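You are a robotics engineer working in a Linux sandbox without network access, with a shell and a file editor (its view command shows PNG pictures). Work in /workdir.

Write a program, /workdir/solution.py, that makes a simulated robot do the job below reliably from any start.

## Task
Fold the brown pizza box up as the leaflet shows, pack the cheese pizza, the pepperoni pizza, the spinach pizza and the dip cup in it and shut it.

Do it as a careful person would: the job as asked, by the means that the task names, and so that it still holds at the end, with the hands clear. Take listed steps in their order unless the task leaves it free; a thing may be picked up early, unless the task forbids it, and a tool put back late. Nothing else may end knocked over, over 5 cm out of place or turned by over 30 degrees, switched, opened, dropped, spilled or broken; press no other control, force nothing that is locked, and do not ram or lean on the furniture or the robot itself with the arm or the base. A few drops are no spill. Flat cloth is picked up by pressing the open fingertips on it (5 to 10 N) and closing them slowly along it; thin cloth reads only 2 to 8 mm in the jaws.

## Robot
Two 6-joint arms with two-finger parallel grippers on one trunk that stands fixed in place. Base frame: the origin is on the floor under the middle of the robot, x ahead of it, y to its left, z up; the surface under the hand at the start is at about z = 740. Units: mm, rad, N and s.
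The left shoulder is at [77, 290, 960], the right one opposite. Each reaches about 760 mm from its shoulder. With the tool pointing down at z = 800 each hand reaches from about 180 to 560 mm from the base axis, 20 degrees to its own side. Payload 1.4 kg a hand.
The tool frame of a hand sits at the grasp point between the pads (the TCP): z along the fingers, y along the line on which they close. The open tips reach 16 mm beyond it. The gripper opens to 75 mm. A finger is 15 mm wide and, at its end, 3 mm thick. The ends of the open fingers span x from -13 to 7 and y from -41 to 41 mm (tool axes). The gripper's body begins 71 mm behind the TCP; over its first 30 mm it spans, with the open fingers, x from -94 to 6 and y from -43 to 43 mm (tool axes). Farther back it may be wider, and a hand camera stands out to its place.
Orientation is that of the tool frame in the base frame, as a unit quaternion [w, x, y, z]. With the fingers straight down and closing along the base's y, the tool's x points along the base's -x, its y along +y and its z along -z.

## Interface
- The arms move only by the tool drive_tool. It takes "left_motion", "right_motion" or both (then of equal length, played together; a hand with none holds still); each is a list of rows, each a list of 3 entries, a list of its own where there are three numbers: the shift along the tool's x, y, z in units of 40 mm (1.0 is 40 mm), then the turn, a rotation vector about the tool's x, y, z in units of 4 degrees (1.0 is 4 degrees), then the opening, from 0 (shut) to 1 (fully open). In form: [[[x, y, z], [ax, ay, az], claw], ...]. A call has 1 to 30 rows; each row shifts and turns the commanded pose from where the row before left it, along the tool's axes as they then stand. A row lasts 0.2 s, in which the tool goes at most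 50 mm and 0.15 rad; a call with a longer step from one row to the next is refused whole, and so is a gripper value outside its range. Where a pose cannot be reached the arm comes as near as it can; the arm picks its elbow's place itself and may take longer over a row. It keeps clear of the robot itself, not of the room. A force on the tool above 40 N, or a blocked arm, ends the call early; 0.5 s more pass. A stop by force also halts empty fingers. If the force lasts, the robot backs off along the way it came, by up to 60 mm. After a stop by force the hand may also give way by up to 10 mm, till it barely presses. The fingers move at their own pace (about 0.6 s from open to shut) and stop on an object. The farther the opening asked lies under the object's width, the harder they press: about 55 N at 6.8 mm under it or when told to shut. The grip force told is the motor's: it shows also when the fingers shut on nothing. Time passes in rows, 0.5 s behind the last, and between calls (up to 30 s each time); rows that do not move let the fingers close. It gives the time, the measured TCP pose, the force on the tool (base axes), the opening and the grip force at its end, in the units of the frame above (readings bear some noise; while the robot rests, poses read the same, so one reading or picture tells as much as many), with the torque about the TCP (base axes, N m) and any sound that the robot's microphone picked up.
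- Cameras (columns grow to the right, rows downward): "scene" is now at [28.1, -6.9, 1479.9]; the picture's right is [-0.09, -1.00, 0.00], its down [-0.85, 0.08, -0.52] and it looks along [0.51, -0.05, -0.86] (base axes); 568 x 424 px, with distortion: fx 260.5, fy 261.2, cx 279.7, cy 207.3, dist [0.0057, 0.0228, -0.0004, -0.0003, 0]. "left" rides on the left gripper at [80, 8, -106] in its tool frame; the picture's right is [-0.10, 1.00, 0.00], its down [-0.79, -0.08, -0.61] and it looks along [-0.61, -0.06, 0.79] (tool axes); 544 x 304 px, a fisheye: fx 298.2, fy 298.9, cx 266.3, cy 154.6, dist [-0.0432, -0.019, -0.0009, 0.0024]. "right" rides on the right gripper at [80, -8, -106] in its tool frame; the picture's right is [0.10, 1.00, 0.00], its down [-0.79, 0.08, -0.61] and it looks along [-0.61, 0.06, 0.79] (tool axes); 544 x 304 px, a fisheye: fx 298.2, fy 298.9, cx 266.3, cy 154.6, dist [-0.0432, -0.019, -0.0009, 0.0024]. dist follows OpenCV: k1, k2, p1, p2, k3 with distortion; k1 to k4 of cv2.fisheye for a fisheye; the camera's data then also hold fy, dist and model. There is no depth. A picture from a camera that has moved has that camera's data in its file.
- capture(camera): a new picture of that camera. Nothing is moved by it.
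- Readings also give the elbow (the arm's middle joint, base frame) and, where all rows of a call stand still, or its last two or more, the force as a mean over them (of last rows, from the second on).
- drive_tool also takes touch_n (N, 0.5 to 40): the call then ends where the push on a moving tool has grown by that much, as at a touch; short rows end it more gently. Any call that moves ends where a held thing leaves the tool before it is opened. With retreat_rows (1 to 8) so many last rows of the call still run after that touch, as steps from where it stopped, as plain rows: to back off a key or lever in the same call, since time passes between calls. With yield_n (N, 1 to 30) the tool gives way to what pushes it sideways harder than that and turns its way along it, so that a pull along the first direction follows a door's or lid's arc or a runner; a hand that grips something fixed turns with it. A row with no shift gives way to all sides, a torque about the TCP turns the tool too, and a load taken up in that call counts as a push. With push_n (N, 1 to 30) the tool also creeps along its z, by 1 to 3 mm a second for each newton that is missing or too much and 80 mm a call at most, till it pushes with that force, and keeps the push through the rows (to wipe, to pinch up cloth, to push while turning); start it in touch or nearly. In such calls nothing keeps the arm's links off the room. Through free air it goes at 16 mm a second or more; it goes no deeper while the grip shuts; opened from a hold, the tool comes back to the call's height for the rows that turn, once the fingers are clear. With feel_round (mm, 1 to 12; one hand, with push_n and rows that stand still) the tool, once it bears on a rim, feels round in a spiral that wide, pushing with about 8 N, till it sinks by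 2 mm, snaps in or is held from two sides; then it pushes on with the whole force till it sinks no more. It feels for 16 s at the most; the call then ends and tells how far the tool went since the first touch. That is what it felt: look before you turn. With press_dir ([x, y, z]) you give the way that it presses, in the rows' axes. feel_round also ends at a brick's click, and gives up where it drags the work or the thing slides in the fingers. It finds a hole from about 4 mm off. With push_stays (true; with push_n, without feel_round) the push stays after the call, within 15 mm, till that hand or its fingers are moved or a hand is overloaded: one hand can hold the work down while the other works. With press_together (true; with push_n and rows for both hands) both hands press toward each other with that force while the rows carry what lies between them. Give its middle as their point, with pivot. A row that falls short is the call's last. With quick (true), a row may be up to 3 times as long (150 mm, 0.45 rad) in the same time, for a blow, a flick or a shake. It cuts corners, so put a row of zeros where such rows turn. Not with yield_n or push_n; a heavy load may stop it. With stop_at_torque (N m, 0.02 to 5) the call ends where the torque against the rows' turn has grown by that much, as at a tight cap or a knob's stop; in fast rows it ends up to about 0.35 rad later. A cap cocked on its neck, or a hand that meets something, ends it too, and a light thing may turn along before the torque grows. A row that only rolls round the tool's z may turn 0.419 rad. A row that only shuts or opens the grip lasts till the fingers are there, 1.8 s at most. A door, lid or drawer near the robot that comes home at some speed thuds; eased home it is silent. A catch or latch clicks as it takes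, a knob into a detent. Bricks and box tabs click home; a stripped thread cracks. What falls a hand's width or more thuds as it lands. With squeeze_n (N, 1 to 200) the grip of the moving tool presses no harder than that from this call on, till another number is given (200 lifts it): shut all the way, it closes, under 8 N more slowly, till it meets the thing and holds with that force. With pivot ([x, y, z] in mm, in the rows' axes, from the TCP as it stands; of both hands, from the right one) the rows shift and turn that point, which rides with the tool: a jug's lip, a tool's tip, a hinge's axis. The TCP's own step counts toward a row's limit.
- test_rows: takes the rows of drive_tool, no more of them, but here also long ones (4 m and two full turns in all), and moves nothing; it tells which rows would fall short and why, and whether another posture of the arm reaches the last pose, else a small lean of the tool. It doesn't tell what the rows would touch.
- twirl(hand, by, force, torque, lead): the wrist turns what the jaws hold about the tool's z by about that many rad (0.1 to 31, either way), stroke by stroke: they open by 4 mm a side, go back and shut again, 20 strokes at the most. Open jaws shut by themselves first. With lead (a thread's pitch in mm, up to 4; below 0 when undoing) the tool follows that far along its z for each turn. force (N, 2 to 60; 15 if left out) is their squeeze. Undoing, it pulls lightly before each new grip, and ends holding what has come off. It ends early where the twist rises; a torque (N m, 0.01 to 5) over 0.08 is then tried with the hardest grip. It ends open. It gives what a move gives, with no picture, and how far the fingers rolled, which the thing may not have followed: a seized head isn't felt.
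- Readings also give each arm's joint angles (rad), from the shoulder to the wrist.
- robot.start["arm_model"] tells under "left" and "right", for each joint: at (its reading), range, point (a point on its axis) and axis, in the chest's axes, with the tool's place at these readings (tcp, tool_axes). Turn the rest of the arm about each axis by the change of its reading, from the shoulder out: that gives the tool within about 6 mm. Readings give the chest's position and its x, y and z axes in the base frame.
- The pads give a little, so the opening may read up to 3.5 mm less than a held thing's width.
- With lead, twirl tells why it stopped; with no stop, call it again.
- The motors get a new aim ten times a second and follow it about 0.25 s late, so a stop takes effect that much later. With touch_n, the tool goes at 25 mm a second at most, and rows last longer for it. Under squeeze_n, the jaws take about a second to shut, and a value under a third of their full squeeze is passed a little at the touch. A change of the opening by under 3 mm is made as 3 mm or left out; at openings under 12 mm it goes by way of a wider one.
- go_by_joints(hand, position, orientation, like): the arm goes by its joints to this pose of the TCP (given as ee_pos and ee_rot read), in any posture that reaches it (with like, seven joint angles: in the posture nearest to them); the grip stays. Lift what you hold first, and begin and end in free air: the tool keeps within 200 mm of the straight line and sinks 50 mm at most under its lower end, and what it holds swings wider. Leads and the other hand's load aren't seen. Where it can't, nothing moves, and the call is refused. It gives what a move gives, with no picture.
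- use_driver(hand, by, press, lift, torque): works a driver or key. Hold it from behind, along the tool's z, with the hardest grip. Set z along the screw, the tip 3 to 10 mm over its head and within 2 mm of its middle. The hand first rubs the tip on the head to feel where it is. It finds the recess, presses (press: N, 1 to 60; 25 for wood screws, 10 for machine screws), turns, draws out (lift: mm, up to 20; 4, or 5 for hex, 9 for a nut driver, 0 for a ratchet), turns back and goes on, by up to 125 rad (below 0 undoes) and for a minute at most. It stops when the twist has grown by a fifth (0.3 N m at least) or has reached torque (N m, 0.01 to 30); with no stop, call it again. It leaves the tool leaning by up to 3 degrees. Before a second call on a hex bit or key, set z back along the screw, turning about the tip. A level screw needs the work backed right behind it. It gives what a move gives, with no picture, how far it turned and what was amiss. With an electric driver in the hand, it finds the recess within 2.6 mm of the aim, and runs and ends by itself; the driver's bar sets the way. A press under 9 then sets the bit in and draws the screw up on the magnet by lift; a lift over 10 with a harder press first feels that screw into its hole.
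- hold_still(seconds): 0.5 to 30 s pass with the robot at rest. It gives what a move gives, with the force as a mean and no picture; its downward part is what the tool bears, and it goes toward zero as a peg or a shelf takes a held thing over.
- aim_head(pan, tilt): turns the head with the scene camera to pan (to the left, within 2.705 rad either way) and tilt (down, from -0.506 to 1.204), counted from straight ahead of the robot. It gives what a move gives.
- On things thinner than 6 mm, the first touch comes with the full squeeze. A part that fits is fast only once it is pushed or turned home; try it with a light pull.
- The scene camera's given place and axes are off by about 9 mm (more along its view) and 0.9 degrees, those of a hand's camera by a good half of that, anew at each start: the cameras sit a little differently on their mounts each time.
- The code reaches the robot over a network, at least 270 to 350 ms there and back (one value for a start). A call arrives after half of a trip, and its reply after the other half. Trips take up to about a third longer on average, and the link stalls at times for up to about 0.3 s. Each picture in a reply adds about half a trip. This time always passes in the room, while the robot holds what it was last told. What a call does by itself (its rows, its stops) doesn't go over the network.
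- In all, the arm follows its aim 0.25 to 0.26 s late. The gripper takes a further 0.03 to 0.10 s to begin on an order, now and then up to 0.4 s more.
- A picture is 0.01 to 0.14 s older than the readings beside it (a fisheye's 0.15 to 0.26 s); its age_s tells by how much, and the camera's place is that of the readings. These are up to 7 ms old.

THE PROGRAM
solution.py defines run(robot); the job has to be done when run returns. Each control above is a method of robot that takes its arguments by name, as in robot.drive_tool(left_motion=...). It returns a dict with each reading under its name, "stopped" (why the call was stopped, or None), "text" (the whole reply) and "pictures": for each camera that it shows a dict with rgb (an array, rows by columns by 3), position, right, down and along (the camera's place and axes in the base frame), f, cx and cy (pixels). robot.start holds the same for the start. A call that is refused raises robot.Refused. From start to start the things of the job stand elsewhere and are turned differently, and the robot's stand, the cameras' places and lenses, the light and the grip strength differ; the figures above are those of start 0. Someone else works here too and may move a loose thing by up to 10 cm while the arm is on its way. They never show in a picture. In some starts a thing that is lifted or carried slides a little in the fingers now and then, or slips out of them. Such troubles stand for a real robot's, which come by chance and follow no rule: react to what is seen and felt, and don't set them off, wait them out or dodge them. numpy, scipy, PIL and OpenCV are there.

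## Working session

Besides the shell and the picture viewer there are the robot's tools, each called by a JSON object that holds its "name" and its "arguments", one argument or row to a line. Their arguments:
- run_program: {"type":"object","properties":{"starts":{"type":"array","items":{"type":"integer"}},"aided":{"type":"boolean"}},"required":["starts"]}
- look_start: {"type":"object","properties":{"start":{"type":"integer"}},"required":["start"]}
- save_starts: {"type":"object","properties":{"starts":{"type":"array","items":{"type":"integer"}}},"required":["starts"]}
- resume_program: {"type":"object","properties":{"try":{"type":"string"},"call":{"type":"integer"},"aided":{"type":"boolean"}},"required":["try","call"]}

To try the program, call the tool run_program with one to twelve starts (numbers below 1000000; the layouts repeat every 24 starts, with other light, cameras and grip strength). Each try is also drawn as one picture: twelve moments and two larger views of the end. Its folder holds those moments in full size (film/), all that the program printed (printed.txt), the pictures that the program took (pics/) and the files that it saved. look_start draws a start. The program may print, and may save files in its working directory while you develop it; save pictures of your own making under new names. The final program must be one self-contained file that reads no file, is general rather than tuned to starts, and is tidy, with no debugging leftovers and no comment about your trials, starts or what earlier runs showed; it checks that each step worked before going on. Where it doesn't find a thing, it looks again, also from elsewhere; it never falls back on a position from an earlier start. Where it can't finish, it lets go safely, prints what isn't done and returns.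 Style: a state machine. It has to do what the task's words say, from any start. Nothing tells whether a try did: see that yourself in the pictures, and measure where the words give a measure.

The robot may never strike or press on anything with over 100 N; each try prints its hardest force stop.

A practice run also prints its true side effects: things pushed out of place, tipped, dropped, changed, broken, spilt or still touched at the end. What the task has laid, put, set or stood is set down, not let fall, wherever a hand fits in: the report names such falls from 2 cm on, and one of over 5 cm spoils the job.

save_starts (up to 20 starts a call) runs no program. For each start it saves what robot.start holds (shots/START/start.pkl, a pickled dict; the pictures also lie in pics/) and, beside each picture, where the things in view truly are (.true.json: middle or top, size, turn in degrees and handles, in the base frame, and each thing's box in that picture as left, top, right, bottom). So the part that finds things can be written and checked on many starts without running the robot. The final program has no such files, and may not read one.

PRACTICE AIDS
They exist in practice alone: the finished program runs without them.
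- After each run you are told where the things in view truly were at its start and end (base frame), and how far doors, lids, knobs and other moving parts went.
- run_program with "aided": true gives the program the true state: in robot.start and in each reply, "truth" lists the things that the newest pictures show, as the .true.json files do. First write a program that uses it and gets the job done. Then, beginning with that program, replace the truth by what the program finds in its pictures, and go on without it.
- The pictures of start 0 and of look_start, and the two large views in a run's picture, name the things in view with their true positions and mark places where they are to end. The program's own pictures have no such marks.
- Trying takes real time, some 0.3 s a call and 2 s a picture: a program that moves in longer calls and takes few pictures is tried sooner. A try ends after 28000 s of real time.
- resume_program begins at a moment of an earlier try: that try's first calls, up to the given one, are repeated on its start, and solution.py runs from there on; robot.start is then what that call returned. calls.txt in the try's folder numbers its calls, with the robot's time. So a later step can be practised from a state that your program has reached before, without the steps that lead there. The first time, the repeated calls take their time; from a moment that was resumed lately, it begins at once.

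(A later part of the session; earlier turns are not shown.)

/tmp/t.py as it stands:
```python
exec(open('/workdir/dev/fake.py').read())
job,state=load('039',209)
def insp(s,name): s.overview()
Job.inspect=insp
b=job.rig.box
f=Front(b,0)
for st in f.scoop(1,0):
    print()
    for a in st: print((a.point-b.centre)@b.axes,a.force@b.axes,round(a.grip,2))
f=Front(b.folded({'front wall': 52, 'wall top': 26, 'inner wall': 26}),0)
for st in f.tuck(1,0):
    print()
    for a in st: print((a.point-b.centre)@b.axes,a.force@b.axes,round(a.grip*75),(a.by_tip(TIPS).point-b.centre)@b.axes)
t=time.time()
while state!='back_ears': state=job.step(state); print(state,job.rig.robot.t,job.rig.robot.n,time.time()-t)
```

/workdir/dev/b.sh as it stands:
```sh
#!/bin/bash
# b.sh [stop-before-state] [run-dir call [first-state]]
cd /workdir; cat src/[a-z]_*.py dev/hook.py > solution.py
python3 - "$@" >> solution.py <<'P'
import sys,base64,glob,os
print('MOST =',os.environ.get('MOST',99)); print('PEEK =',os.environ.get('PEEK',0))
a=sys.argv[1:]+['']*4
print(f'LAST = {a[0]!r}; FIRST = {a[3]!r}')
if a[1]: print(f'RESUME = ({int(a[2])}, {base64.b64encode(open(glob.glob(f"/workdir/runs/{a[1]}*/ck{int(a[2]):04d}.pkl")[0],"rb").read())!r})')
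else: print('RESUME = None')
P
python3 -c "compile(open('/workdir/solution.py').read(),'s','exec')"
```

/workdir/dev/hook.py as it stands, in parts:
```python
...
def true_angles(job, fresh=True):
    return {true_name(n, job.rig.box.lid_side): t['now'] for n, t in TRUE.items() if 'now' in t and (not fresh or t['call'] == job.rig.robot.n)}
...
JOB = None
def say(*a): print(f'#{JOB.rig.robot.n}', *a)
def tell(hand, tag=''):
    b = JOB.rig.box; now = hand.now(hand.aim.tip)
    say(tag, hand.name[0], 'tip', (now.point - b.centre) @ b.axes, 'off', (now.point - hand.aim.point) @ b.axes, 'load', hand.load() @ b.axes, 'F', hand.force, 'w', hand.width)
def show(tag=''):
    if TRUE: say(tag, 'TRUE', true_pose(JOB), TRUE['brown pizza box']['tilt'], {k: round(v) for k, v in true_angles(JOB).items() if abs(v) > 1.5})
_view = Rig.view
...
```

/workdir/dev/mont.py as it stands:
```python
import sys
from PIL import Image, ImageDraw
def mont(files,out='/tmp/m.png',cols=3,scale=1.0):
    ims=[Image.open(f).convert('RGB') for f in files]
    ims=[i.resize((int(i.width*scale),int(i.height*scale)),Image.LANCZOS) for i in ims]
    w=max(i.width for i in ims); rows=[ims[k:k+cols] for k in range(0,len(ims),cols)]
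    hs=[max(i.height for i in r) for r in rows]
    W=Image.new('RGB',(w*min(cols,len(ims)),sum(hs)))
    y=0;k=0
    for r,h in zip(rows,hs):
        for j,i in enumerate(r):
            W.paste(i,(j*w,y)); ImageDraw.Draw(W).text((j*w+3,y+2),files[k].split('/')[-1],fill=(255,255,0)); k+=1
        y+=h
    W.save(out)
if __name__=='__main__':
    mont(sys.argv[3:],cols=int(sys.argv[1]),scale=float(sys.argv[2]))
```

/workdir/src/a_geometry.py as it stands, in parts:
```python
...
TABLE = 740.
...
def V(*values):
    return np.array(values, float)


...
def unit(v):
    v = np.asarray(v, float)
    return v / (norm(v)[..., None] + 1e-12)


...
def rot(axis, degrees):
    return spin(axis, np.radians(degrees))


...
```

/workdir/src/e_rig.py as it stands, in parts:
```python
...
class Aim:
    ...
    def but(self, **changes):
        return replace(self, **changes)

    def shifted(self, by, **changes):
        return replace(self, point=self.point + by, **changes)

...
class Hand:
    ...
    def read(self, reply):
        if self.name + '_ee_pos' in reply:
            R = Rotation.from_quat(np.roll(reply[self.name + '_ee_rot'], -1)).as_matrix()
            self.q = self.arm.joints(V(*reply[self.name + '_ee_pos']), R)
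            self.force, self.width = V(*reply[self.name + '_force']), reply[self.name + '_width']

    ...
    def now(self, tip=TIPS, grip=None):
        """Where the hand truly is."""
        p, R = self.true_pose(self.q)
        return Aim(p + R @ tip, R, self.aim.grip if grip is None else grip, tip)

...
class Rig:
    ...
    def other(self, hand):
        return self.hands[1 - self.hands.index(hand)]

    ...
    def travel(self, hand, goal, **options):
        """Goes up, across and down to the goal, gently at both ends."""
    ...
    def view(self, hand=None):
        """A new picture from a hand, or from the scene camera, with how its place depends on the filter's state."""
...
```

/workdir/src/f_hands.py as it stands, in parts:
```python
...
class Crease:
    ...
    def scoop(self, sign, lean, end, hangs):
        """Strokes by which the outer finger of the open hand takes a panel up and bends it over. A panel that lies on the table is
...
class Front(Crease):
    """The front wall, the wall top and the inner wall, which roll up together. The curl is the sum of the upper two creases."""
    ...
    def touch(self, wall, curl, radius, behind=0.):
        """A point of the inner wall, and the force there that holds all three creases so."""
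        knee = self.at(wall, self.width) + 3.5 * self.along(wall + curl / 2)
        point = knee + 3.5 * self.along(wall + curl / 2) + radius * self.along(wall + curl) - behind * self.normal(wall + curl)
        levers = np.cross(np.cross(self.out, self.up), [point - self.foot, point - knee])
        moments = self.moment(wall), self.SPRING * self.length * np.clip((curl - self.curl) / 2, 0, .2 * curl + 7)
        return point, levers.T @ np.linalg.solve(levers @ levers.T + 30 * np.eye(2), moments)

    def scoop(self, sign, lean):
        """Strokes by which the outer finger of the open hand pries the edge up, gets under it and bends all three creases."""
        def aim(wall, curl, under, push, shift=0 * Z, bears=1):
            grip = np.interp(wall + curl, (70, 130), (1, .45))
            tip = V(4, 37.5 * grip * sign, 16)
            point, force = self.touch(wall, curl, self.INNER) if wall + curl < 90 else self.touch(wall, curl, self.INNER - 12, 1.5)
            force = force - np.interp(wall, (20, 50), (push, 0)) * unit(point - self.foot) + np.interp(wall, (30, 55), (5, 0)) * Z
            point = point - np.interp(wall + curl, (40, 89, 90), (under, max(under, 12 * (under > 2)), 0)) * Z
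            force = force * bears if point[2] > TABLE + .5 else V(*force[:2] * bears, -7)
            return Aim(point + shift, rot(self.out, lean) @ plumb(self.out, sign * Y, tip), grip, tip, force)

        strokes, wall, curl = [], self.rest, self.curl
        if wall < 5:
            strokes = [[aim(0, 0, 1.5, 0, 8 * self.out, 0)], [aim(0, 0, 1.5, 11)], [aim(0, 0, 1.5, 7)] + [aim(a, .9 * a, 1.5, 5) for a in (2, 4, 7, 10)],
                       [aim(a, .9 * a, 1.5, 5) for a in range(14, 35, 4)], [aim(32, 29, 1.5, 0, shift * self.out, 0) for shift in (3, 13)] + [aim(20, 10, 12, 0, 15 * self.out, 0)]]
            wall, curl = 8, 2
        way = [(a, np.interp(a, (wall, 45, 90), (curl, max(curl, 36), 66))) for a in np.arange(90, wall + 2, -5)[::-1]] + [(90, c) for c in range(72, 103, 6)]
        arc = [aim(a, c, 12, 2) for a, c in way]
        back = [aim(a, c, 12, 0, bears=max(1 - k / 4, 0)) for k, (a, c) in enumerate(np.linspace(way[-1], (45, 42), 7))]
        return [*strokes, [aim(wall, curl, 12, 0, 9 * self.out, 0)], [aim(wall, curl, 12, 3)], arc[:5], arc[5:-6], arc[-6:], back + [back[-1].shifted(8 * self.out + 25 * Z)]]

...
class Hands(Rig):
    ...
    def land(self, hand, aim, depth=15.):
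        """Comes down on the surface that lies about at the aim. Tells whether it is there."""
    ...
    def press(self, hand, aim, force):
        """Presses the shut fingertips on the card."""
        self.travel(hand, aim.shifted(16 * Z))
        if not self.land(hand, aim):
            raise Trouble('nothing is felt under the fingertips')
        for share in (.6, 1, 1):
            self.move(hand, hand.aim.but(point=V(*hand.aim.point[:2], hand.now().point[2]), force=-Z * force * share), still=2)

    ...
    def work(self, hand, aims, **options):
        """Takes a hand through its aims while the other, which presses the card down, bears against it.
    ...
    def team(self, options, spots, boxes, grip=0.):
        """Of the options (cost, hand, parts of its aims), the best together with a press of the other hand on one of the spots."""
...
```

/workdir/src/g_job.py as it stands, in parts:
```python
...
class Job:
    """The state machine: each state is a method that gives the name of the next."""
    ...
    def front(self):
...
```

```bash
cd /workdir; grep ' r aim' runs/040_start4/detail.txt | cut -c1-200 | head -34; grep -E 'stroke|rest' runs/040_start4/printed.txt | sed -E "s/'(near|far) [a-z ]+': -?[0-9]+,? ?//g" | head -14; python3 dev/mont.py 3 1 $(ls runs/040_start4/pics/*right.png | head -6)
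```

```text
#219 land r aim [  -0.  -203.7    5. ] off [-0.1 -1.5  2.7] f [0. 0. 0.] load [ 1.3  0.9 -7.8] F [-0.5 -0.4  2.5] w 75.0
#220 land r aim [  -0.  -203.7   -1. ] off [ 0.1 -1.1  2.8] f [0. 0. 0.] load [ 1.2  0.7 -8.2] F [-0.  -1.1  2.3] w 75.0
#221 land r aim [  -0.  -203.7   -2.7] off [ 0.5 -1.1  2.2] f [0. 0. 0.] load [ 0.9  0.6 -6.5] F [-0.3 -0.3  2.8] w 75.0
#222 land r aim [  -0.  -203.7   -4.4] off [ 0.7 -0.8  2.7] f [0. 0. 0.] load [ 1.3  0.6 -7.9] F [-1.  -0.8  2.1] w 75.0
#223 land r aim [  -0.  -203.7   -6.1] off [ 0.5 -1.4  3.7] f [0. 0. 0.] load [  1.7   0.9 -11.1] F [-1.7 -0.5  6.3] w 75.0
#224 bend r aim [  -0.1 -203.7   -1.5] off [-0.2 -1.7  0.1] f [ 0.  0. -7.] load [ 0.4  0.7 -7.6] F [-4.2 -0.4  3.1] w 75.0
#226 bend r aim [  -0.1 -195.7   -1.5] off [-0.7 -2.1 -0. ] f [ 0. 11. -7.] load [ 0.8 11.8 -8.7] F [  2.1 -12.    2.5] w 75.0
#228 bend r aim [  -0.1 -192.4   22.9] off [ 0.5 -3.9  0.6] f [0.  4.9 4.5] load [0.6 6.4 1.9] F [-0.4 -6.5 -3.6] w 75.0
#230 bend r aim [  -0.1 -159.9   70.5] off [ 3.4 12.1  1.1] f [0.  4.  2.1] load [-0.6 -0.5  1.8] F [-0.2 -1.  -2.9] w 75.0
#232 bend r aim [  -0.1 -201.3   29.4] off [-0.4  1.   2.3] f [0. 0. 0.] load [ 1.7 -0.1 -8. ] F [-0.2  0.6  2.2] w 75.0
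#234 bend r aim [  -0.1 -203.5    3.4] off [0.1 0.8 1.8] f [0. 0. 0.] load [ 1.6 -0.  -7.1] F [-0.1  1.4  2.6] w 75.0
#236 bend r aim [  -0.1 -194.5    3.4] off [2.9 6.1 3.1] f [0.  2.6 5.1] load [ 1.4  0.8 -3. ] F [-0.6 -0.4  0.7] w 75.0
#238 bend r aim [  -0.1 -161.4   59.6] off [4.8 9.  0.9] f [0.  2.7 3.4] load [-1.  -0.8  4.4] F [ 0.4 -0.6 -2.4] w 75.0
#240 bend r aim [ -0.1 -64.   68.2] off [-2.1  9.1  1.3] f [ 0.   3.2 -3. ] load [ 1.3  0.4 -5.5] F [-4.  -2.5  0.7] w 33.0
#242 bend r aim [ -0.1 -59.4  47.1] off [-2.6  5.5  0.2] f [ 0.  2. -6.] load [ 1.4  0.4 -6.8] F [-0.2 -1.1  2.9] w 33.0
#245 bend r aim [  -0.1 -143.7   98.9] off [ 3.   0.2 -0.5] f [0. 0. 0.] load [-0.2 -0.1  1.1] F [ 2.2  2.2 -2.2] w 63.6
#253 look_from r aim [  6.9 -20.8 135.3] off [ 0.1 -0.4  0.2] f [0. 0. 0.] load [1.5 0.6 0.3] F [ 2.4 -0.7  0. ] w 74.6
#265 land r aim [  -0.  -203.7    5. ] off [ 0.2 -0.4  2.7] f [0. 0. 0.] load [ 1.5  0.5 -7.9] F [ 0.1 -1.   2.9] w 74.6
#266 land r aim [  -0.  -203.7   -1. ] off [ 0.4 -0.8  3. ] f [0. 0. 0.] load [ 1.7  0.6 -9.4] F [ 0.7 -0.4  2.9] w 74.6
#267 land r aim [  -0.  -203.7   -2.7] off [ 0.9 -0.6  2.4] f [0. 0. 0.] load [ 1.4  0.5 -7.3] F [ 0.4 -0.   2.4] w 74.6
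#268 land r aim [  -0.  -203.7   -4.4] off [ 0.4 -0.2  2.5] f [0. 0. 0.] load [ 1.6  0.4 -7.8] F [-1.4 -1.5  4.6] w 74.6
#269 land r aim [  -0.  -203.7   -6.1] off [ 0.3 -0.2  3.8] f [0. 0. 0.] load [  2.1   0.5 -11.9] F [-2.2 -0.7 10.4] w 74.5
#270 bend r aim [  -0.  -203.7   -1.7] off [-0.  -0.3  0.4] f [ 0.  0. -7.] load [ 0.3  0.2 -8. ] F [ 1.4 -1.3  7. ] w 74.5
#272 bend r aim [  -0.  -195.7   -1.7] off [-0.4 -1.7  0.9] f [ 0. 11. -7.] load [  0.8  11.6 -11.5] F [ -0.1 -11.9   3.6] w 75.0
#274 bend r aim [  -0.  -192.4   22.7] off [ 1.1 -3.3  0.3] f [0.  5.1 4.4] load [0.5 6.4 2.3] F [-0.1 -6.4 -2.7] w 75.0
#276 bend r aim [  -0.  -159.9   70.3] off [ 4.  12.8  0.9] f [0.  4.  2.1] load [-0.8 -0.9  2.7] F [ 3.  -0.2 -2.5] w 74.6
#278 bend r aim [  -0.  -201.3   29.2] off [-0.5  1.8  2.4] f [0. 0. 0.] load [ 1.9 -0.3 -8. ] F [-0.9  1.7  2.6] w 74.6
#280 bend r aim [  -0.  -203.5    3.2] off [-0.5  1.4  2.9] f [0. 0. 0.] load [  2.   -0.1 -10.1] F [0.4 1.2 0.6] w 74.6
#282 bend r aim [  -0.  -194.5    3.2] off [1.6 7.4 3. ] f [0.  2.7 5.1] load [ 1.1  0.3 -2.2] F [-3.3 -0.1  0.7] w 74.6
#284 bend r aim [  -0.  -161.4   59.4] off [4.7 9.6 1.1] f [0.  2.7 3.4] load [-1.1 -1.   4.4] F [ 0.5 -0.6 -3.1] w 74.6
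#286 bend r aim [ -0. -64.  68.] off [-1.8  8.8  1.9] f [ 0.   3.2 -3. ] load [ 1.5  0.7 -7.5] F [-4.2 -2.8  0.4] w 33.7
#288 bend r aim [ -0.  -59.4  46.8] off [-2.3  5.7  1.8] f [ 0.  2. -6.] load [  1.8   0.8 -11.6] F [ 0.3 -0.5  2.8] w 33.7
#291 bend r aim [  -0.  -143.7   98.9] off [ 2.5  0.7 -0.2] f [0. 0. 0.] load [ 0.1 -0.2  0.3] F [ 0.2  0.6 -2.3] w 63.2
#299 look_from r aim [  6.9 -20.8 135.3] off [ 0.4 -0.5 -0.4] f [0. 0. 0.] load [ 0.8  1.2 -1. ] F [ 4.1 -1.1 -0.9] w 75.0
#225 stroke TRUE [399. -88.   2.] 0 {}
#227 stroke TRUE [399. -88.   2.] 0 {}
#229 stroke TRUE [399. -88.   2.] 0 {'inner wall': 5, 'wall top': 6, 'front wall': 8, }
#231 stroke TRUE [399. -89.   2.] 0 {}
#233 stroke TRUE [399. -89.   2.] 0 {}
#235 stroke TRUE [399. -89.   2.] 0 {}
#237 stroke TRUE [399. -89.   2.] 0 {}
#239 stroke TRUE [399. -89.   2.] 0 {}
#241 stroke TRUE [399. -89.   2.] 0 {}
#243 stroke TRUE [399. -89.   2.] 0 {}
#250 rest TRUE [399. -89.   2.] 0 {}
#254 rest TRUE [399. -89.   2.] 0 {}
#271 stroke TRUE [399. -90.   2.] 0 {}
#273 stroke TRUE [399. -90.   2.] 0 {}
```

View /tmp/m.png

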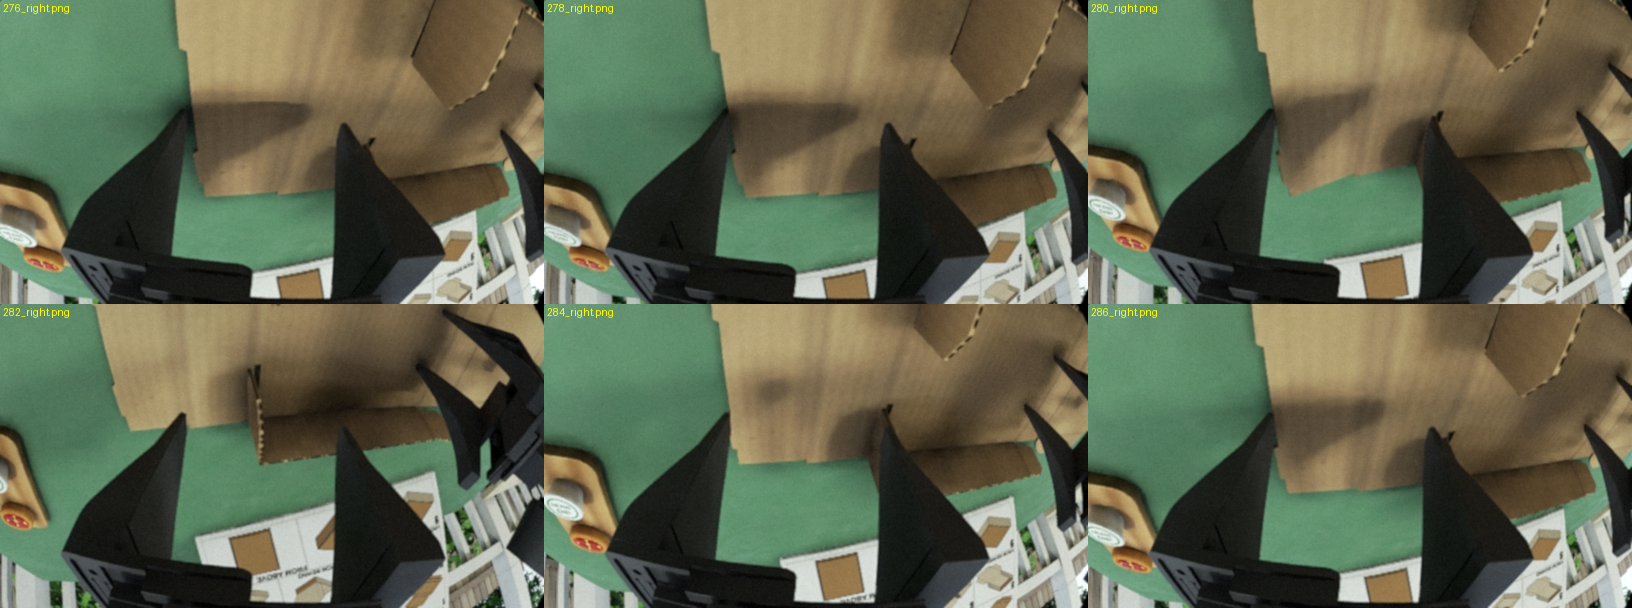

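```bash
cd /workdir; cat > src/x_exp.py <<'P'


def short(tag=''):
    a = true_angles(JOB)
    say(tag, {k: round(v, 1) for k, v in a.items() if k in ('front wall', 'wall top', 'inner wall')})
def e_prep(self):
    rig = self.rig; front = Front(rig.box, 0)
    hand, strokes, stance = rig.team([(0, rig.hands[1], front.scoop(s, 0)) for s in (1, -1)], [(0, 60)], [rig.box], grip=.8)
    first = strokes[0][0].but(force=0 * Z)
    rig.press(rig.other(hand), stance, 18); rig.travel(hand, first.shifted(22 * Z)); rig.land(hand, first)
    self.offset = (hand.now(first.tip).point[2] - TABLE) * Z; self.first = first
    rig.work(hand, [strokes[0][0].shifted(self.offset)], speed=5)
    return 'e_try'
def e_try(self):
    rig = self.rig; hand = rig.hands[1]; front = Front(rig.box, 0); first = self.first
    def aim(wall, curl, push, out=0, follow=0., bears=1):
        point, force = front.touch(wall, curl, 44.2)
        force = (force - push * unit(point - front.foot) + 5 * Z) * bears
        if wall <= 0: force = V(*force[:2], -7)
        R = rot(np.cross(front.out, Z), follow * (wall + curl)) @ first.R
        return first.but(point=point - 1.5 * Z + self.offset + out * front.out, force=force, R=R)
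    def go(tag, aims, **k):
        rig.work(hand, aims, speed=5, **k); rig.view(hand); short(tag); tell(hand)
    exec(EXP)
Job.e_prep, Job.e_try = e_prep, e_try
P
cat >> src/x_exp.py <<'P'
EXP = '''
rig.work(hand, [aim(0, 0, 11)], speed=5)
go('up', [aim(0, 0, 7)] + [aim(a, .9 * a, 5) for a in (2, 4, 6, 8)])
go('down', [aim(a, .9 * a, p) for a, p in ((6, 5), (4, 4), (2, 2))] + [aim(1, 1, 0, 3, bears=0), aim(0, 0, 0, 8)])
rig.work(hand, [aim(0, 0, 11)], speed=5)
go('up2', [aim(0, 0, 7)] + [aim(a, .9 * a, 5) for a in (2, 4, 7, 10, 14, 18, 22)])
'''
P
dev/b.sh '' 039 209 e_prep
```

```text
(no output)
```

{"name": "resume_program", "arguments": {
  "try": "039_start4",
  "call": 209,
  "aided": true
}}

```text
start 4: the program ran to its end; ended at 607 s after 22 calls; force stops 0; side effects: pizza box is still touched; pizza box inner is still touched; picture: runs/041_start4/film.png
truly, at the start (base frame, mm): brown pizza box middle [466.0, -72.0, 741.0], turned 5.0 degrees; cheese pizza middle [469.0, 381.0, 760.0], turned -53.0 degrees; brown pizza box inside top [466.0, -70.0, 743.0], turned 5.0 degrees; pepperoni pizza middle [594.0, -483.0, 760.0], turned 113.0 degrees; spinach pizza middle [548.0, 441.0, 760.0], turned 27.0 degrees; dip cup middle [498.0, -454.0, 762.0], turned 73.0 degrees; brown pizza box left front ear middle [362.0, -204.0, 741.0], turned to -0.0 degrees (shut 90.0, open 0.0); brown pizza box left side middle [351.0, -82.0, 741.0], turned to 0.0 degrees (shut 90.0, open 0.0); brown pizza box front wall middle [477.0, -192.0, 741.0], turned to -0.0 degrees (shut 90.0, open 0.0); brown pizza box wall top middle [479.0, -219.0, 741.0], turned to -0.0 degrees (shut 90.0, open 0.0); brown pizza box inner wall middle [482.0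, -246.0, 741.0], turned to 0.0 degrees (shut 90.0, open 0.0); brown pizza box left back ear middle [340.0, 37.0, 741.0], turned to 0.0 degrees (shut 90.0, open 0.0); brown pizza box right front ear middle [592.0, -183.0, 741.0], turned to -0.0 degrees (shut 90.0, open 0.0); brown pizza box back wall middle [454.0, 49.0, 741.0], turned to -0.0 degrees (shut 90.0, open 0.0); brown pizza box right side middle [581.0, -61.0, 741.0], turned to 0.0 degrees (shut 90.0, open 0.0); brown pizza box lid flap middle [433.0, 274.0, 741.0], turned to 0.0 degrees (shut 90.0, open 0.0)
truly, at the end (base frame, mm): brown pizza box middle [399.0, -88.0, 741.0], turned 2.0 degrees; cheese pizza middle [469.0, 381.0, 760.0], turned -53.0 degrees; brown pizza box inside top [399.0, -86.0, 743.0], turned 2.0 degrees; pepperoni pizza middle [594.0, -483.0, 760.0], turned 113.0 degrees; spinach pizza middle [548.0, 441.0, 760.0], turned 27.0 degrees; dip cup middle [498.0, -454.0, 762.0], turned 73.0 degrees; brown pizza box inner wall middle [404.0, -252.0, 779.0], turned to 11.9 degrees (shut 90.0, open 0.0); brown pizza box back wall middle [395.0, 33.0, 741.0], turned to 0.0 degrees (shut 90.0, open 0.0); brown pizza box wall top middle [404.0, -233.0, 760.0], turned to 13.2 degrees (shut 90.0, open 0.0); brown pizza box front wall middle [403.0, -207.0, 750.0], turned to 20.5 degrees (shut 90.0, open 0.0); brown pizza box right front ear middle [465.0, -181.0, 767.0], turned to 86.2 degrees (shut 90.0, open 0.0); brown pizza box left front ear middle [339.0, -184.0, 767.0], turned to 89.6 degrees (shut 90.0, open 0.0); brown pizza box left back ear middle [296.0, 28.0, 765.0], turned to -13.3 degrees (shut 90.0, open 0.0); brown pizza box right back ear middle [494.0, 35.0, 765.0],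 turned to -14.9 degrees (shut 90.0, open 0.0); brown pizza box left side middle [306.0, -91.0, 766.0], turned to 87.4 degrees (shut 90.0, open 0.0); brown pizza box right side middle [491.0, -85.0, 766.0], turned to 87.9 degrees (shut 90.0, open 0.0)
truly, parts that move: brown pizza box left front ear turns from 90 (shut) to 0 (open) degrees: -0 at the start, -0 to 89.6 on the way, 89.6 at the end; brown pizza box left side turns from 90 (shut) to 0 (open) degrees: 0 at the start, 0 to 87.4 on the way, 87.4 at the end; brown pizza box front wall turns from 90 (shut) to 0 (open) degrees: -0 at the start, -0 to 20.5 on the way, 20.5 at the end; brown pizza box wall top turns from 90 (shut) to 0 (open) degrees: -0 at the start, -0 to 13.2 on the way, 13.2 at the end; brown pizza box inner wall turns from 90 (shut) to 0 (open) degrees: 0 at the start, 0 to 11.9 on the way, 11.9 at the end; brown pizza box left back ear turns from 90 (shut) to 0 (open) degrees: 0 at the start, -13.3 to 0 on the way, -13.3 at the end; brown pizza box right front ear turns from 90 (shut) to 0 (open) degrees: -0 at the start, -0 to 86.2 on the way, 86.2 at the end; brown pizza box back wall turns from 90 (shut) to 0 (open) degrees: -0 at the start, -0 to -0 on the way, 0 at the end
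#209 team 3.3 right [  -0.  -203.7    0. ] [0.25, 0.2, -0.95] holder [-0. 60.  3.] [-0.0, -0.7, -0.72]
#223 == next e_try t=592.8
#226 up {'inner wall': 4.0, 'wall top': 4.6, 'front wall': 6.6}
#226  r tip [   0.3 -197.2   18.3] off [ 0.3 -3.6  0.3] load [0.9 6.4 2.3] F [ 0.  -7.  -3.6] w 75.0
#228 down {'inner wall': 1.1, 'wall top': 1.1, 'front wall': 0.5}
#228  r tip [  -2.8 -203.4   -1.5] off [-2.8  0.3  0.1] load [ 1.1 -0.  -9.5] F [-1.8  1.   4.7] w 75.0
#231 up2 {'inner wall': 11.9, 'wall top': 13.2, 'front wall': 20.5}
#231  r tip [  -1.3 -181.7   50. ] off [-1.3 -1.8  0.6] load [ 1.1  6.9 -0.4] F [-0.8 -6.7 -2.2] w 75.0
#231 == next None t=606.5
```

```bash
cd /workdir; python3 - <<'P'
s=open('src/f_hands.py').read()
old=s[s.index("            strokes = [[aim(0, 0, 1.5, 0, 8 * self.out, 0)], [aim(0, 0, 1.5, 11)]"):s.index("            wall, curl = 8, 2")]
new='''            beside, grasp = aim(0, 0, 1.5, 0, 8 * self.out, 0), [aim(0, 0, 1.5, 11)]
            pry = lambda *pairs: [aim(0, 0, 1.5, 7)] + [aim(a, .9 * a, 1.5, push) for a, push in pairs]
            strokes = [[beside], grasp, pry((2, 5), (4, 5), (7, 5), (4, 4), (2, 2)) + [aim(1, 1, 1.5, 0, 3 * self.out, 0), beside], grasp,
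                       pry(*((a, 5) for a in (2, 4, 7, 10, 14, 18, 22, 26, 30)), (22, 3), (15, 1)) + [aim(12, 8, 1.5, 0, 6 * self.out, 0)]]
'''
s=s.replace(old,new)
open('src/f_hands.py','w').write(s)
P
python3 /tmp/t.py | tail -4; PEEK=1 MOST=2 dev/b.sh back_ears 039 209; cat > dev/p.sh <<'P'
#!/bin/bash
# p.sh run: printed text without the settled panels
d=$(ls -d /workdir/runs/$1* | head -1); sed -E "s/'($2)': -?[0-9]+,? ?//g" $d/printed.txt | cut -c1-220
P
chmod +x dev/p.sh; sed -i "s/    if TRUE: say(tag, 'TRUE', true_pose(JOB), TRUE\['brown pizza box'\]\['tilt'\], {k: round(v) for k, v in true_angles(JOB).items() if abs(v) > 1.5})/    if not TRUE: return\n    new = {k: round(v) for k, v in true_angles(JOB).items() if abs(v - SHOWN.get(k, 0)) > 1.5}; SHOWN.update(new)\n    say(tag, 'TRUE', true_pose(JOB), TRUE['brown pizza box']['tilt'], new)\nSHOWN = {}/" dev/hook.py; PEEK=1 MOST=2 dev/b.sh back_ears 039 209; grep -n -A5 'def show' dev/hook.py
```

```text
team 3.3 right [  -0.  -203.7    0. ] [0.25, 0.2, -0.95] holder [-0. 60.  3.] [-0.0, -0.7, -0.72]
front 80.64999999999999 26 3.3907551765441895
team 1.3 right [  -0.  -133.9   78.6] [0.24, 0.01, -0.97] holder [-0. 60.  3.] [-0.0, -0.49, -0.87]
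back_ears 131.4 46 4.427719593048096
31:def show(tag=''):
32-    if not TRUE: return
33-    new = {k: round(v) for k, v in true_angles(JOB).items() if abs(v - SHOWN.get(k, 0)) > 1.5}; SHOWN.update(new)
34-    say(tag, 'TRUE', true_pose(JOB), TRUE['brown pizza box']['tilt'], new)
35-SHOWN = {}
36-_view = Rig.view
```

{"name": "resume_program", "arguments": {
  "try": "039_start4",
  "call": 209,
  "aided": true
}}

```text
start 4: the program ran to its end; ended at 759 s after 86 calls; force stops 0; side effects: none; picture: runs/042_start4/film.png
truly, at the start (base frame, mm): brown pizza box middle [466.0, -72.0, 741.0], turned 5.0 degrees; cheese pizza middle [469.0, 381.0, 760.0], turned -53.0 degrees; brown pizza box inside top [466.0, -70.0, 743.0], turned 5.0 degrees; pepperoni pizza middle [594.0, -483.0, 760.0], turned 113.0 degrees; spinach pizza middle [548.0, 441.0, 760.0], turned 27.0 degrees; dip cup middle [498.0, -454.0, 762.0], turned 73.0 degrees; brown pizza box left front ear middle [362.0, -204.0, 741.0], turned to -0.0 degrees (shut 90.0, open 0.0); brown pizza box left side middle [351.0, -82.0, 741.0], turned to 0.0 degrees (shut 90.0, open 0.0); brown pizza box front wall middle [477.0, -192.0, 741.0], turned to -0.0 degrees (shut 90.0, open 0.0); brown pizza box wall top middle [479.0, -219.0, 741.0], turned to -0.0 degrees (shut 90.0, open 0.0); brown pizza box inner wall middle [482.0, -246.0, 741.0], turned to 0.0 degrees (shut 90.0, open 0.0); brown pizza box left back ear middle [340.0, 37.0, 741.0], turned to 0.0 degrees (shut 90.0, open 0.0); brown pizza box right front ear middle [592.0, -183.0, 741.0], turned to -0.0 degrees (shut 90.0, open 0.0); brown pizza box back wall middle [454.0, 49.0, 741.0], turned to -0.0 degrees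 (shut 90.0, open 0.0); brown pizza box right side middle [581.0, -61.0, 741.0], turned to 0.0 degrees (shut 90.0, open 0.0); brown pizza box lid flap middle [433.0, 274.0, 741.0], turned to 0.0 degrees (shut 90.0, open 0.0)
truly, at the end (base frame, mm): brown pizza box middle [399.0, -89.0, 741.0], turned 2.0 degrees; cheese pizza middle [469.0, 381.0, 760.0], turned -53.0 degrees; brown pizza box inside top [399.0, -88.0, 743.0], turned 2.0 degrees; pepperoni pizza middle [594.0, -483.0, 760.0], turned 113.0 degrees; spinach pizza middle [548.0, 441.0, 760.0], turned 27.0 degrees; dip cup middle [498.0, -454.0, 762.0], turned 73.0 degrees; serving board middle [508.0, 411.0, 746.0], turned -53.0 degrees; serving board middle [546.0, -468.0, 746.0], turned 73.0 degrees; brown pizza box lid flap middle [386.0, 258.0, 742.0], turned to 0.0 degrees (shut 90.0, open 0.0); brown pizza box wall top middle [403.0, -214.0, 783.0], turned to 56.7 degrees (shut 90.0, open 0.0); brown pizza box inner wall middle [402.0, -194.0, 800.0], turned to 33.0 degrees (shut 90.0, open 0.0); brown pizza box front wall middle [403.0, -201.0, 761.0], turned to 52.3 degrees (shut 90.0, open 0.0); brown pizza box left front ear middle [339.0, -185.0, 767.0], turned to 89.3 degrees (shut 90.0, open 0.0); brown pizza box right front ear middle [465.0, -182.0, 766.0], turned to 86.2 degrees (shut 90.0, open 0.0)
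truly, parts that move: brown pizza box left front ear turns from 90 (shut) to 0 (open) degrees: -0 at the start, -0 to 91.4 on the way, 89.3 at the end; brown pizza box left side turns from 90 (shut) to 0 (open) degrees: 0 at the start, 0 to 90.1 on the way, 87.6 at the end; brown pizza box front wall turns from 90 (shut) to 0 (open) degrees: -0 at the start, -0 to 90.6 on the way, 52.3 at the end; brown pizza box wall top turns from 90 (shut) to 0 (open) degrees: -0 at the start, -0 to 98.1 on the way, 56.7 at the end; brown pizza box inner wall turns from 90 (shut) to 0 (open) degrees: 0 at the start, 0 to 59.6 on the way, 33 at the end; brown pizza box left back ear turns from 90 (shut) to 0 (open) degrees: 0 at the start, -13.3 to 0 on the way, -13.3 at the end; brown pizza box right front ear turns from 90 (shut) to 0 (open) degrees: -0 at the start, -0 to 91.5 on the way, 86.2 at the end; brown pizza box back wall turns from 90 (shut) to 0 (open) degrees: -0 at the start, -0 to -0 on the way, 0 at the end
#209 team 3.3 right [  -0.  -203.7    0. ] [0.25, 0.2, -0.95] holder [-0. 60.  3.] [-0.0, -0.7, -0.72]
#225 stroke TRUE [399. -89.   2.] 0 {'near front ear': 90, 'far front ear': 86, 'near side': 87, 'near back ear': -13, 'far side': 88, 'far back ear': -15}
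#227 stroke TRUE [399. -89.   2.] 0 {}
#229 stroke TRUE [399. -89.   2.] 0 {}
#231 stroke TRUE [399. -89.   2.] 0 {}
#234 stroke TRUE [399. -89.   2.] 0 {'inner wall': 2, 'wall top': 3, 'front wall': 16}
#236 stroke TRUE [399. -89.   2.] 0 {'wall top': 1, 'front wall': 13}
#238 stroke TRUE [399. -89.   2.] 0 {}
#240 stroke TRUE [399. -89.   2.] 0 {'inner wall': 7, 'wall top': 8, 'front wall': 44}
#242 stroke TRUE [399. -89.   2.] 0 {'inner wall': 13, 'wall top': 45, 'front wall': 91, 'far front ear': 90}
#244 stroke TRUE [399. -89.   2.] 0 {'wall top': 78, 'near side': 89}
#251 rest TRUE [399. -90.   2.] 0 {'inner wall': 2, 'wall top': 47, 'front wall': 52, 'far front ear': 86}
#255 rest TRUE [399. -90.   2.] 0 {}
#257 == next front t=678.4
#257 team 1.3 right [  -0.  -136.3   78. ] [0.24, 0.01, -0.97] holder [-0. 60.  3.] [-0.01, -0.01, -1.0]
#269 stroke TRUE [399. -90.   2.] 0 {}
#271 stroke TRUE [399. -89.   2.] 0 {'inner wall': 4, 'wall top': 64, 'front wall': 90, 'far front ear': 92}
#273 stroke TRUE [399. -89.   2.] 0 {'inner wall': 10, 'wall top': 95, 'front wall': 87, 'far front ear': 89, 'far side': 90}
#275 stroke TRUE [399. -89.   2.] 0 {'inner wall': 36, 'wall top': 98, 'front wall': 90}
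#277 stroke TRUE [399. -89.   2.] 0 {'inner wall': 59}
#279 stroke TRUE [399. -89.   2.] 0 {}
#281 stroke TRUE [399. -89.   2.] 0 {}
#289 rest TRUE [399. -89.   2.] 0 {'inner wall': 33, 'wall top': 57, 'front wall': 52, 'far front ear': 86, 'far side': 88}
#293 rest TRUE [399. -89.   2.] 0 {}
#295 == next back_ears t=758.8
```

```bash
cd /workdir; grep ' r aim' runs/042_start4/detail.txt | cut -c1-200 | tail -18; python3 dev/mont.py 3 1 $(ls runs/042_start4/pics/*right.png | tail -11 | head -9)
```

```text
#230 bend r aim [  -0.1 -195.7   -1.6] off [-3.7 -2.3  0.3] f [ 0. 11. -7.] load [  1.7  11.9 -11.6] F [ -0.8 -11.6   4. ] w 75.0
#233 bend r aim [  -0.1 -197.8   25.4] off [-0.5 -1.2  2.2] f [0. 0. 0.] load [ 1.8  0.7 -8.5] F [-5.1  0.9  1.2] w 75.0
#235 bend r aim [  -0.1 -203.5    3.3] off [-0.4  0.2  3.2] f [0. 0. 0.] load [  2.4   0.3 -11.8] F [-0.8  0.8  3. ] w 75.0
#237 bend r aim [  -0.1 -194.5    3.3] off [ 1.  -1.   2.5] f [0.  2.6 5.1] load [ 1.3  3.3 -2.7] F [-1.2 -3.7  0.2] w 75.0
#239 bend r aim [  -0.1 -161.4   59.5] off [3.1 0.7 1.2] f [0.  2.7 3.4] load [-0.1  2.6  1.4] F [-0.3 -3.7 -3.4] w 75.0
#241 bend r aim [ -0.1 -64.   68.1] off [ 1.6 -5.4  2.3] f [ 0.   3.2 -3. ] load [ 0.3  5.5 -8.6] F [-4.4 -6.1  2. ] w 34.2
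#243 bend r aim [ -0.1 -59.4  47. ] off [ 1.3 -3.2  2.8] f [ 0.  2. -6.] load [  0.8   3.7 -13.2] F [-0.7 -1.6  6.2] w 33.8
#246 bend r aim [  -0.1 -143.7   98.9] off [ 0.8 -0.5 -0.7] f [0. 0. 0.] load [-0.4 -0.   1.3] F [ 1.2  0.8 -2.8] w 63.6
#254 look_from r aim [  6.9 -20.8 135.3] off [ 0.  -1.3 -0. ] f [0. 0. 0.] load [ 1.1  1.8 -0.9] F [ 5.1  0.2 -0.9] w 74.5
#268 bend r aim [   0.1 -136.4   78. ] off [-0.3  1.5  3.3] f [0. 0. 0.] load [ 1.7  0.8 -7.4] F [-0.7 -0.8  2.3] w 54.6
#270 bend r aim [  0.1 -63.2  62.5] off [-0.7  2.9  2.1] f [ 0.   3.3 -2.4] load [ 1.3  3.5 -8.7] F [-4.  -2.9  2.4] w 54.6
#272 bend r aim [  0.1 -63.9  39.2] off [-0.7  0.5  1.2] f [ 0.   0.  -7.8] load [  0.9   0.9 -14. ] F [0.4 0.1 3.8] w 47.6
#274 bend r aim [  0.1 -73.6  26. ] off [-1.4 -1.2  5.3] f [ 0.   6.3 -4.5] load [  2.5   8.2 -19.1] F [-1.2 -6.7 14. ] w 25.2
#276 bend r aim [  0.1 -88.2  19.4] off [-1.3  2.4  8.2] f [ 0.   6.3 -0. ] load [  3.7   7.1 -22.3] F [ 0.9 -3.7 17.6] w 16.3
#278 bend r aim [  2.  -93.2  19.9] off [-1.4  2.4  8.2] f [ 0.   6.3 -0. ] load [  4.    6.7 -23. ] F [-0.  -3.5 18.5] w 16.3
#280 bend r aim [  2.  -93.2  19.9] off [-1.4  3.2  8. ] f [ 0.  10.1 -0. ] load [  3.8  10.2 -22.2] F [-1.  -6.8 17.4] w 16.2
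#283 bend r aim [  2.  -93.2  64.9] off [ 2.4 -0.5 -0.4] f [0. 0. 0.] load [-0.6  0.2  1.2] F [ 1.3  1.  -3.8] w 26.2
#292 look_from r aim [  6.9 -20.8 135.3] off [-0.6 -2.9 -0.9] f [0. 0. 0.] load [ 1.2  4.1 -2.9] F [ 4.6  0.  -1.6] w 74.6
```

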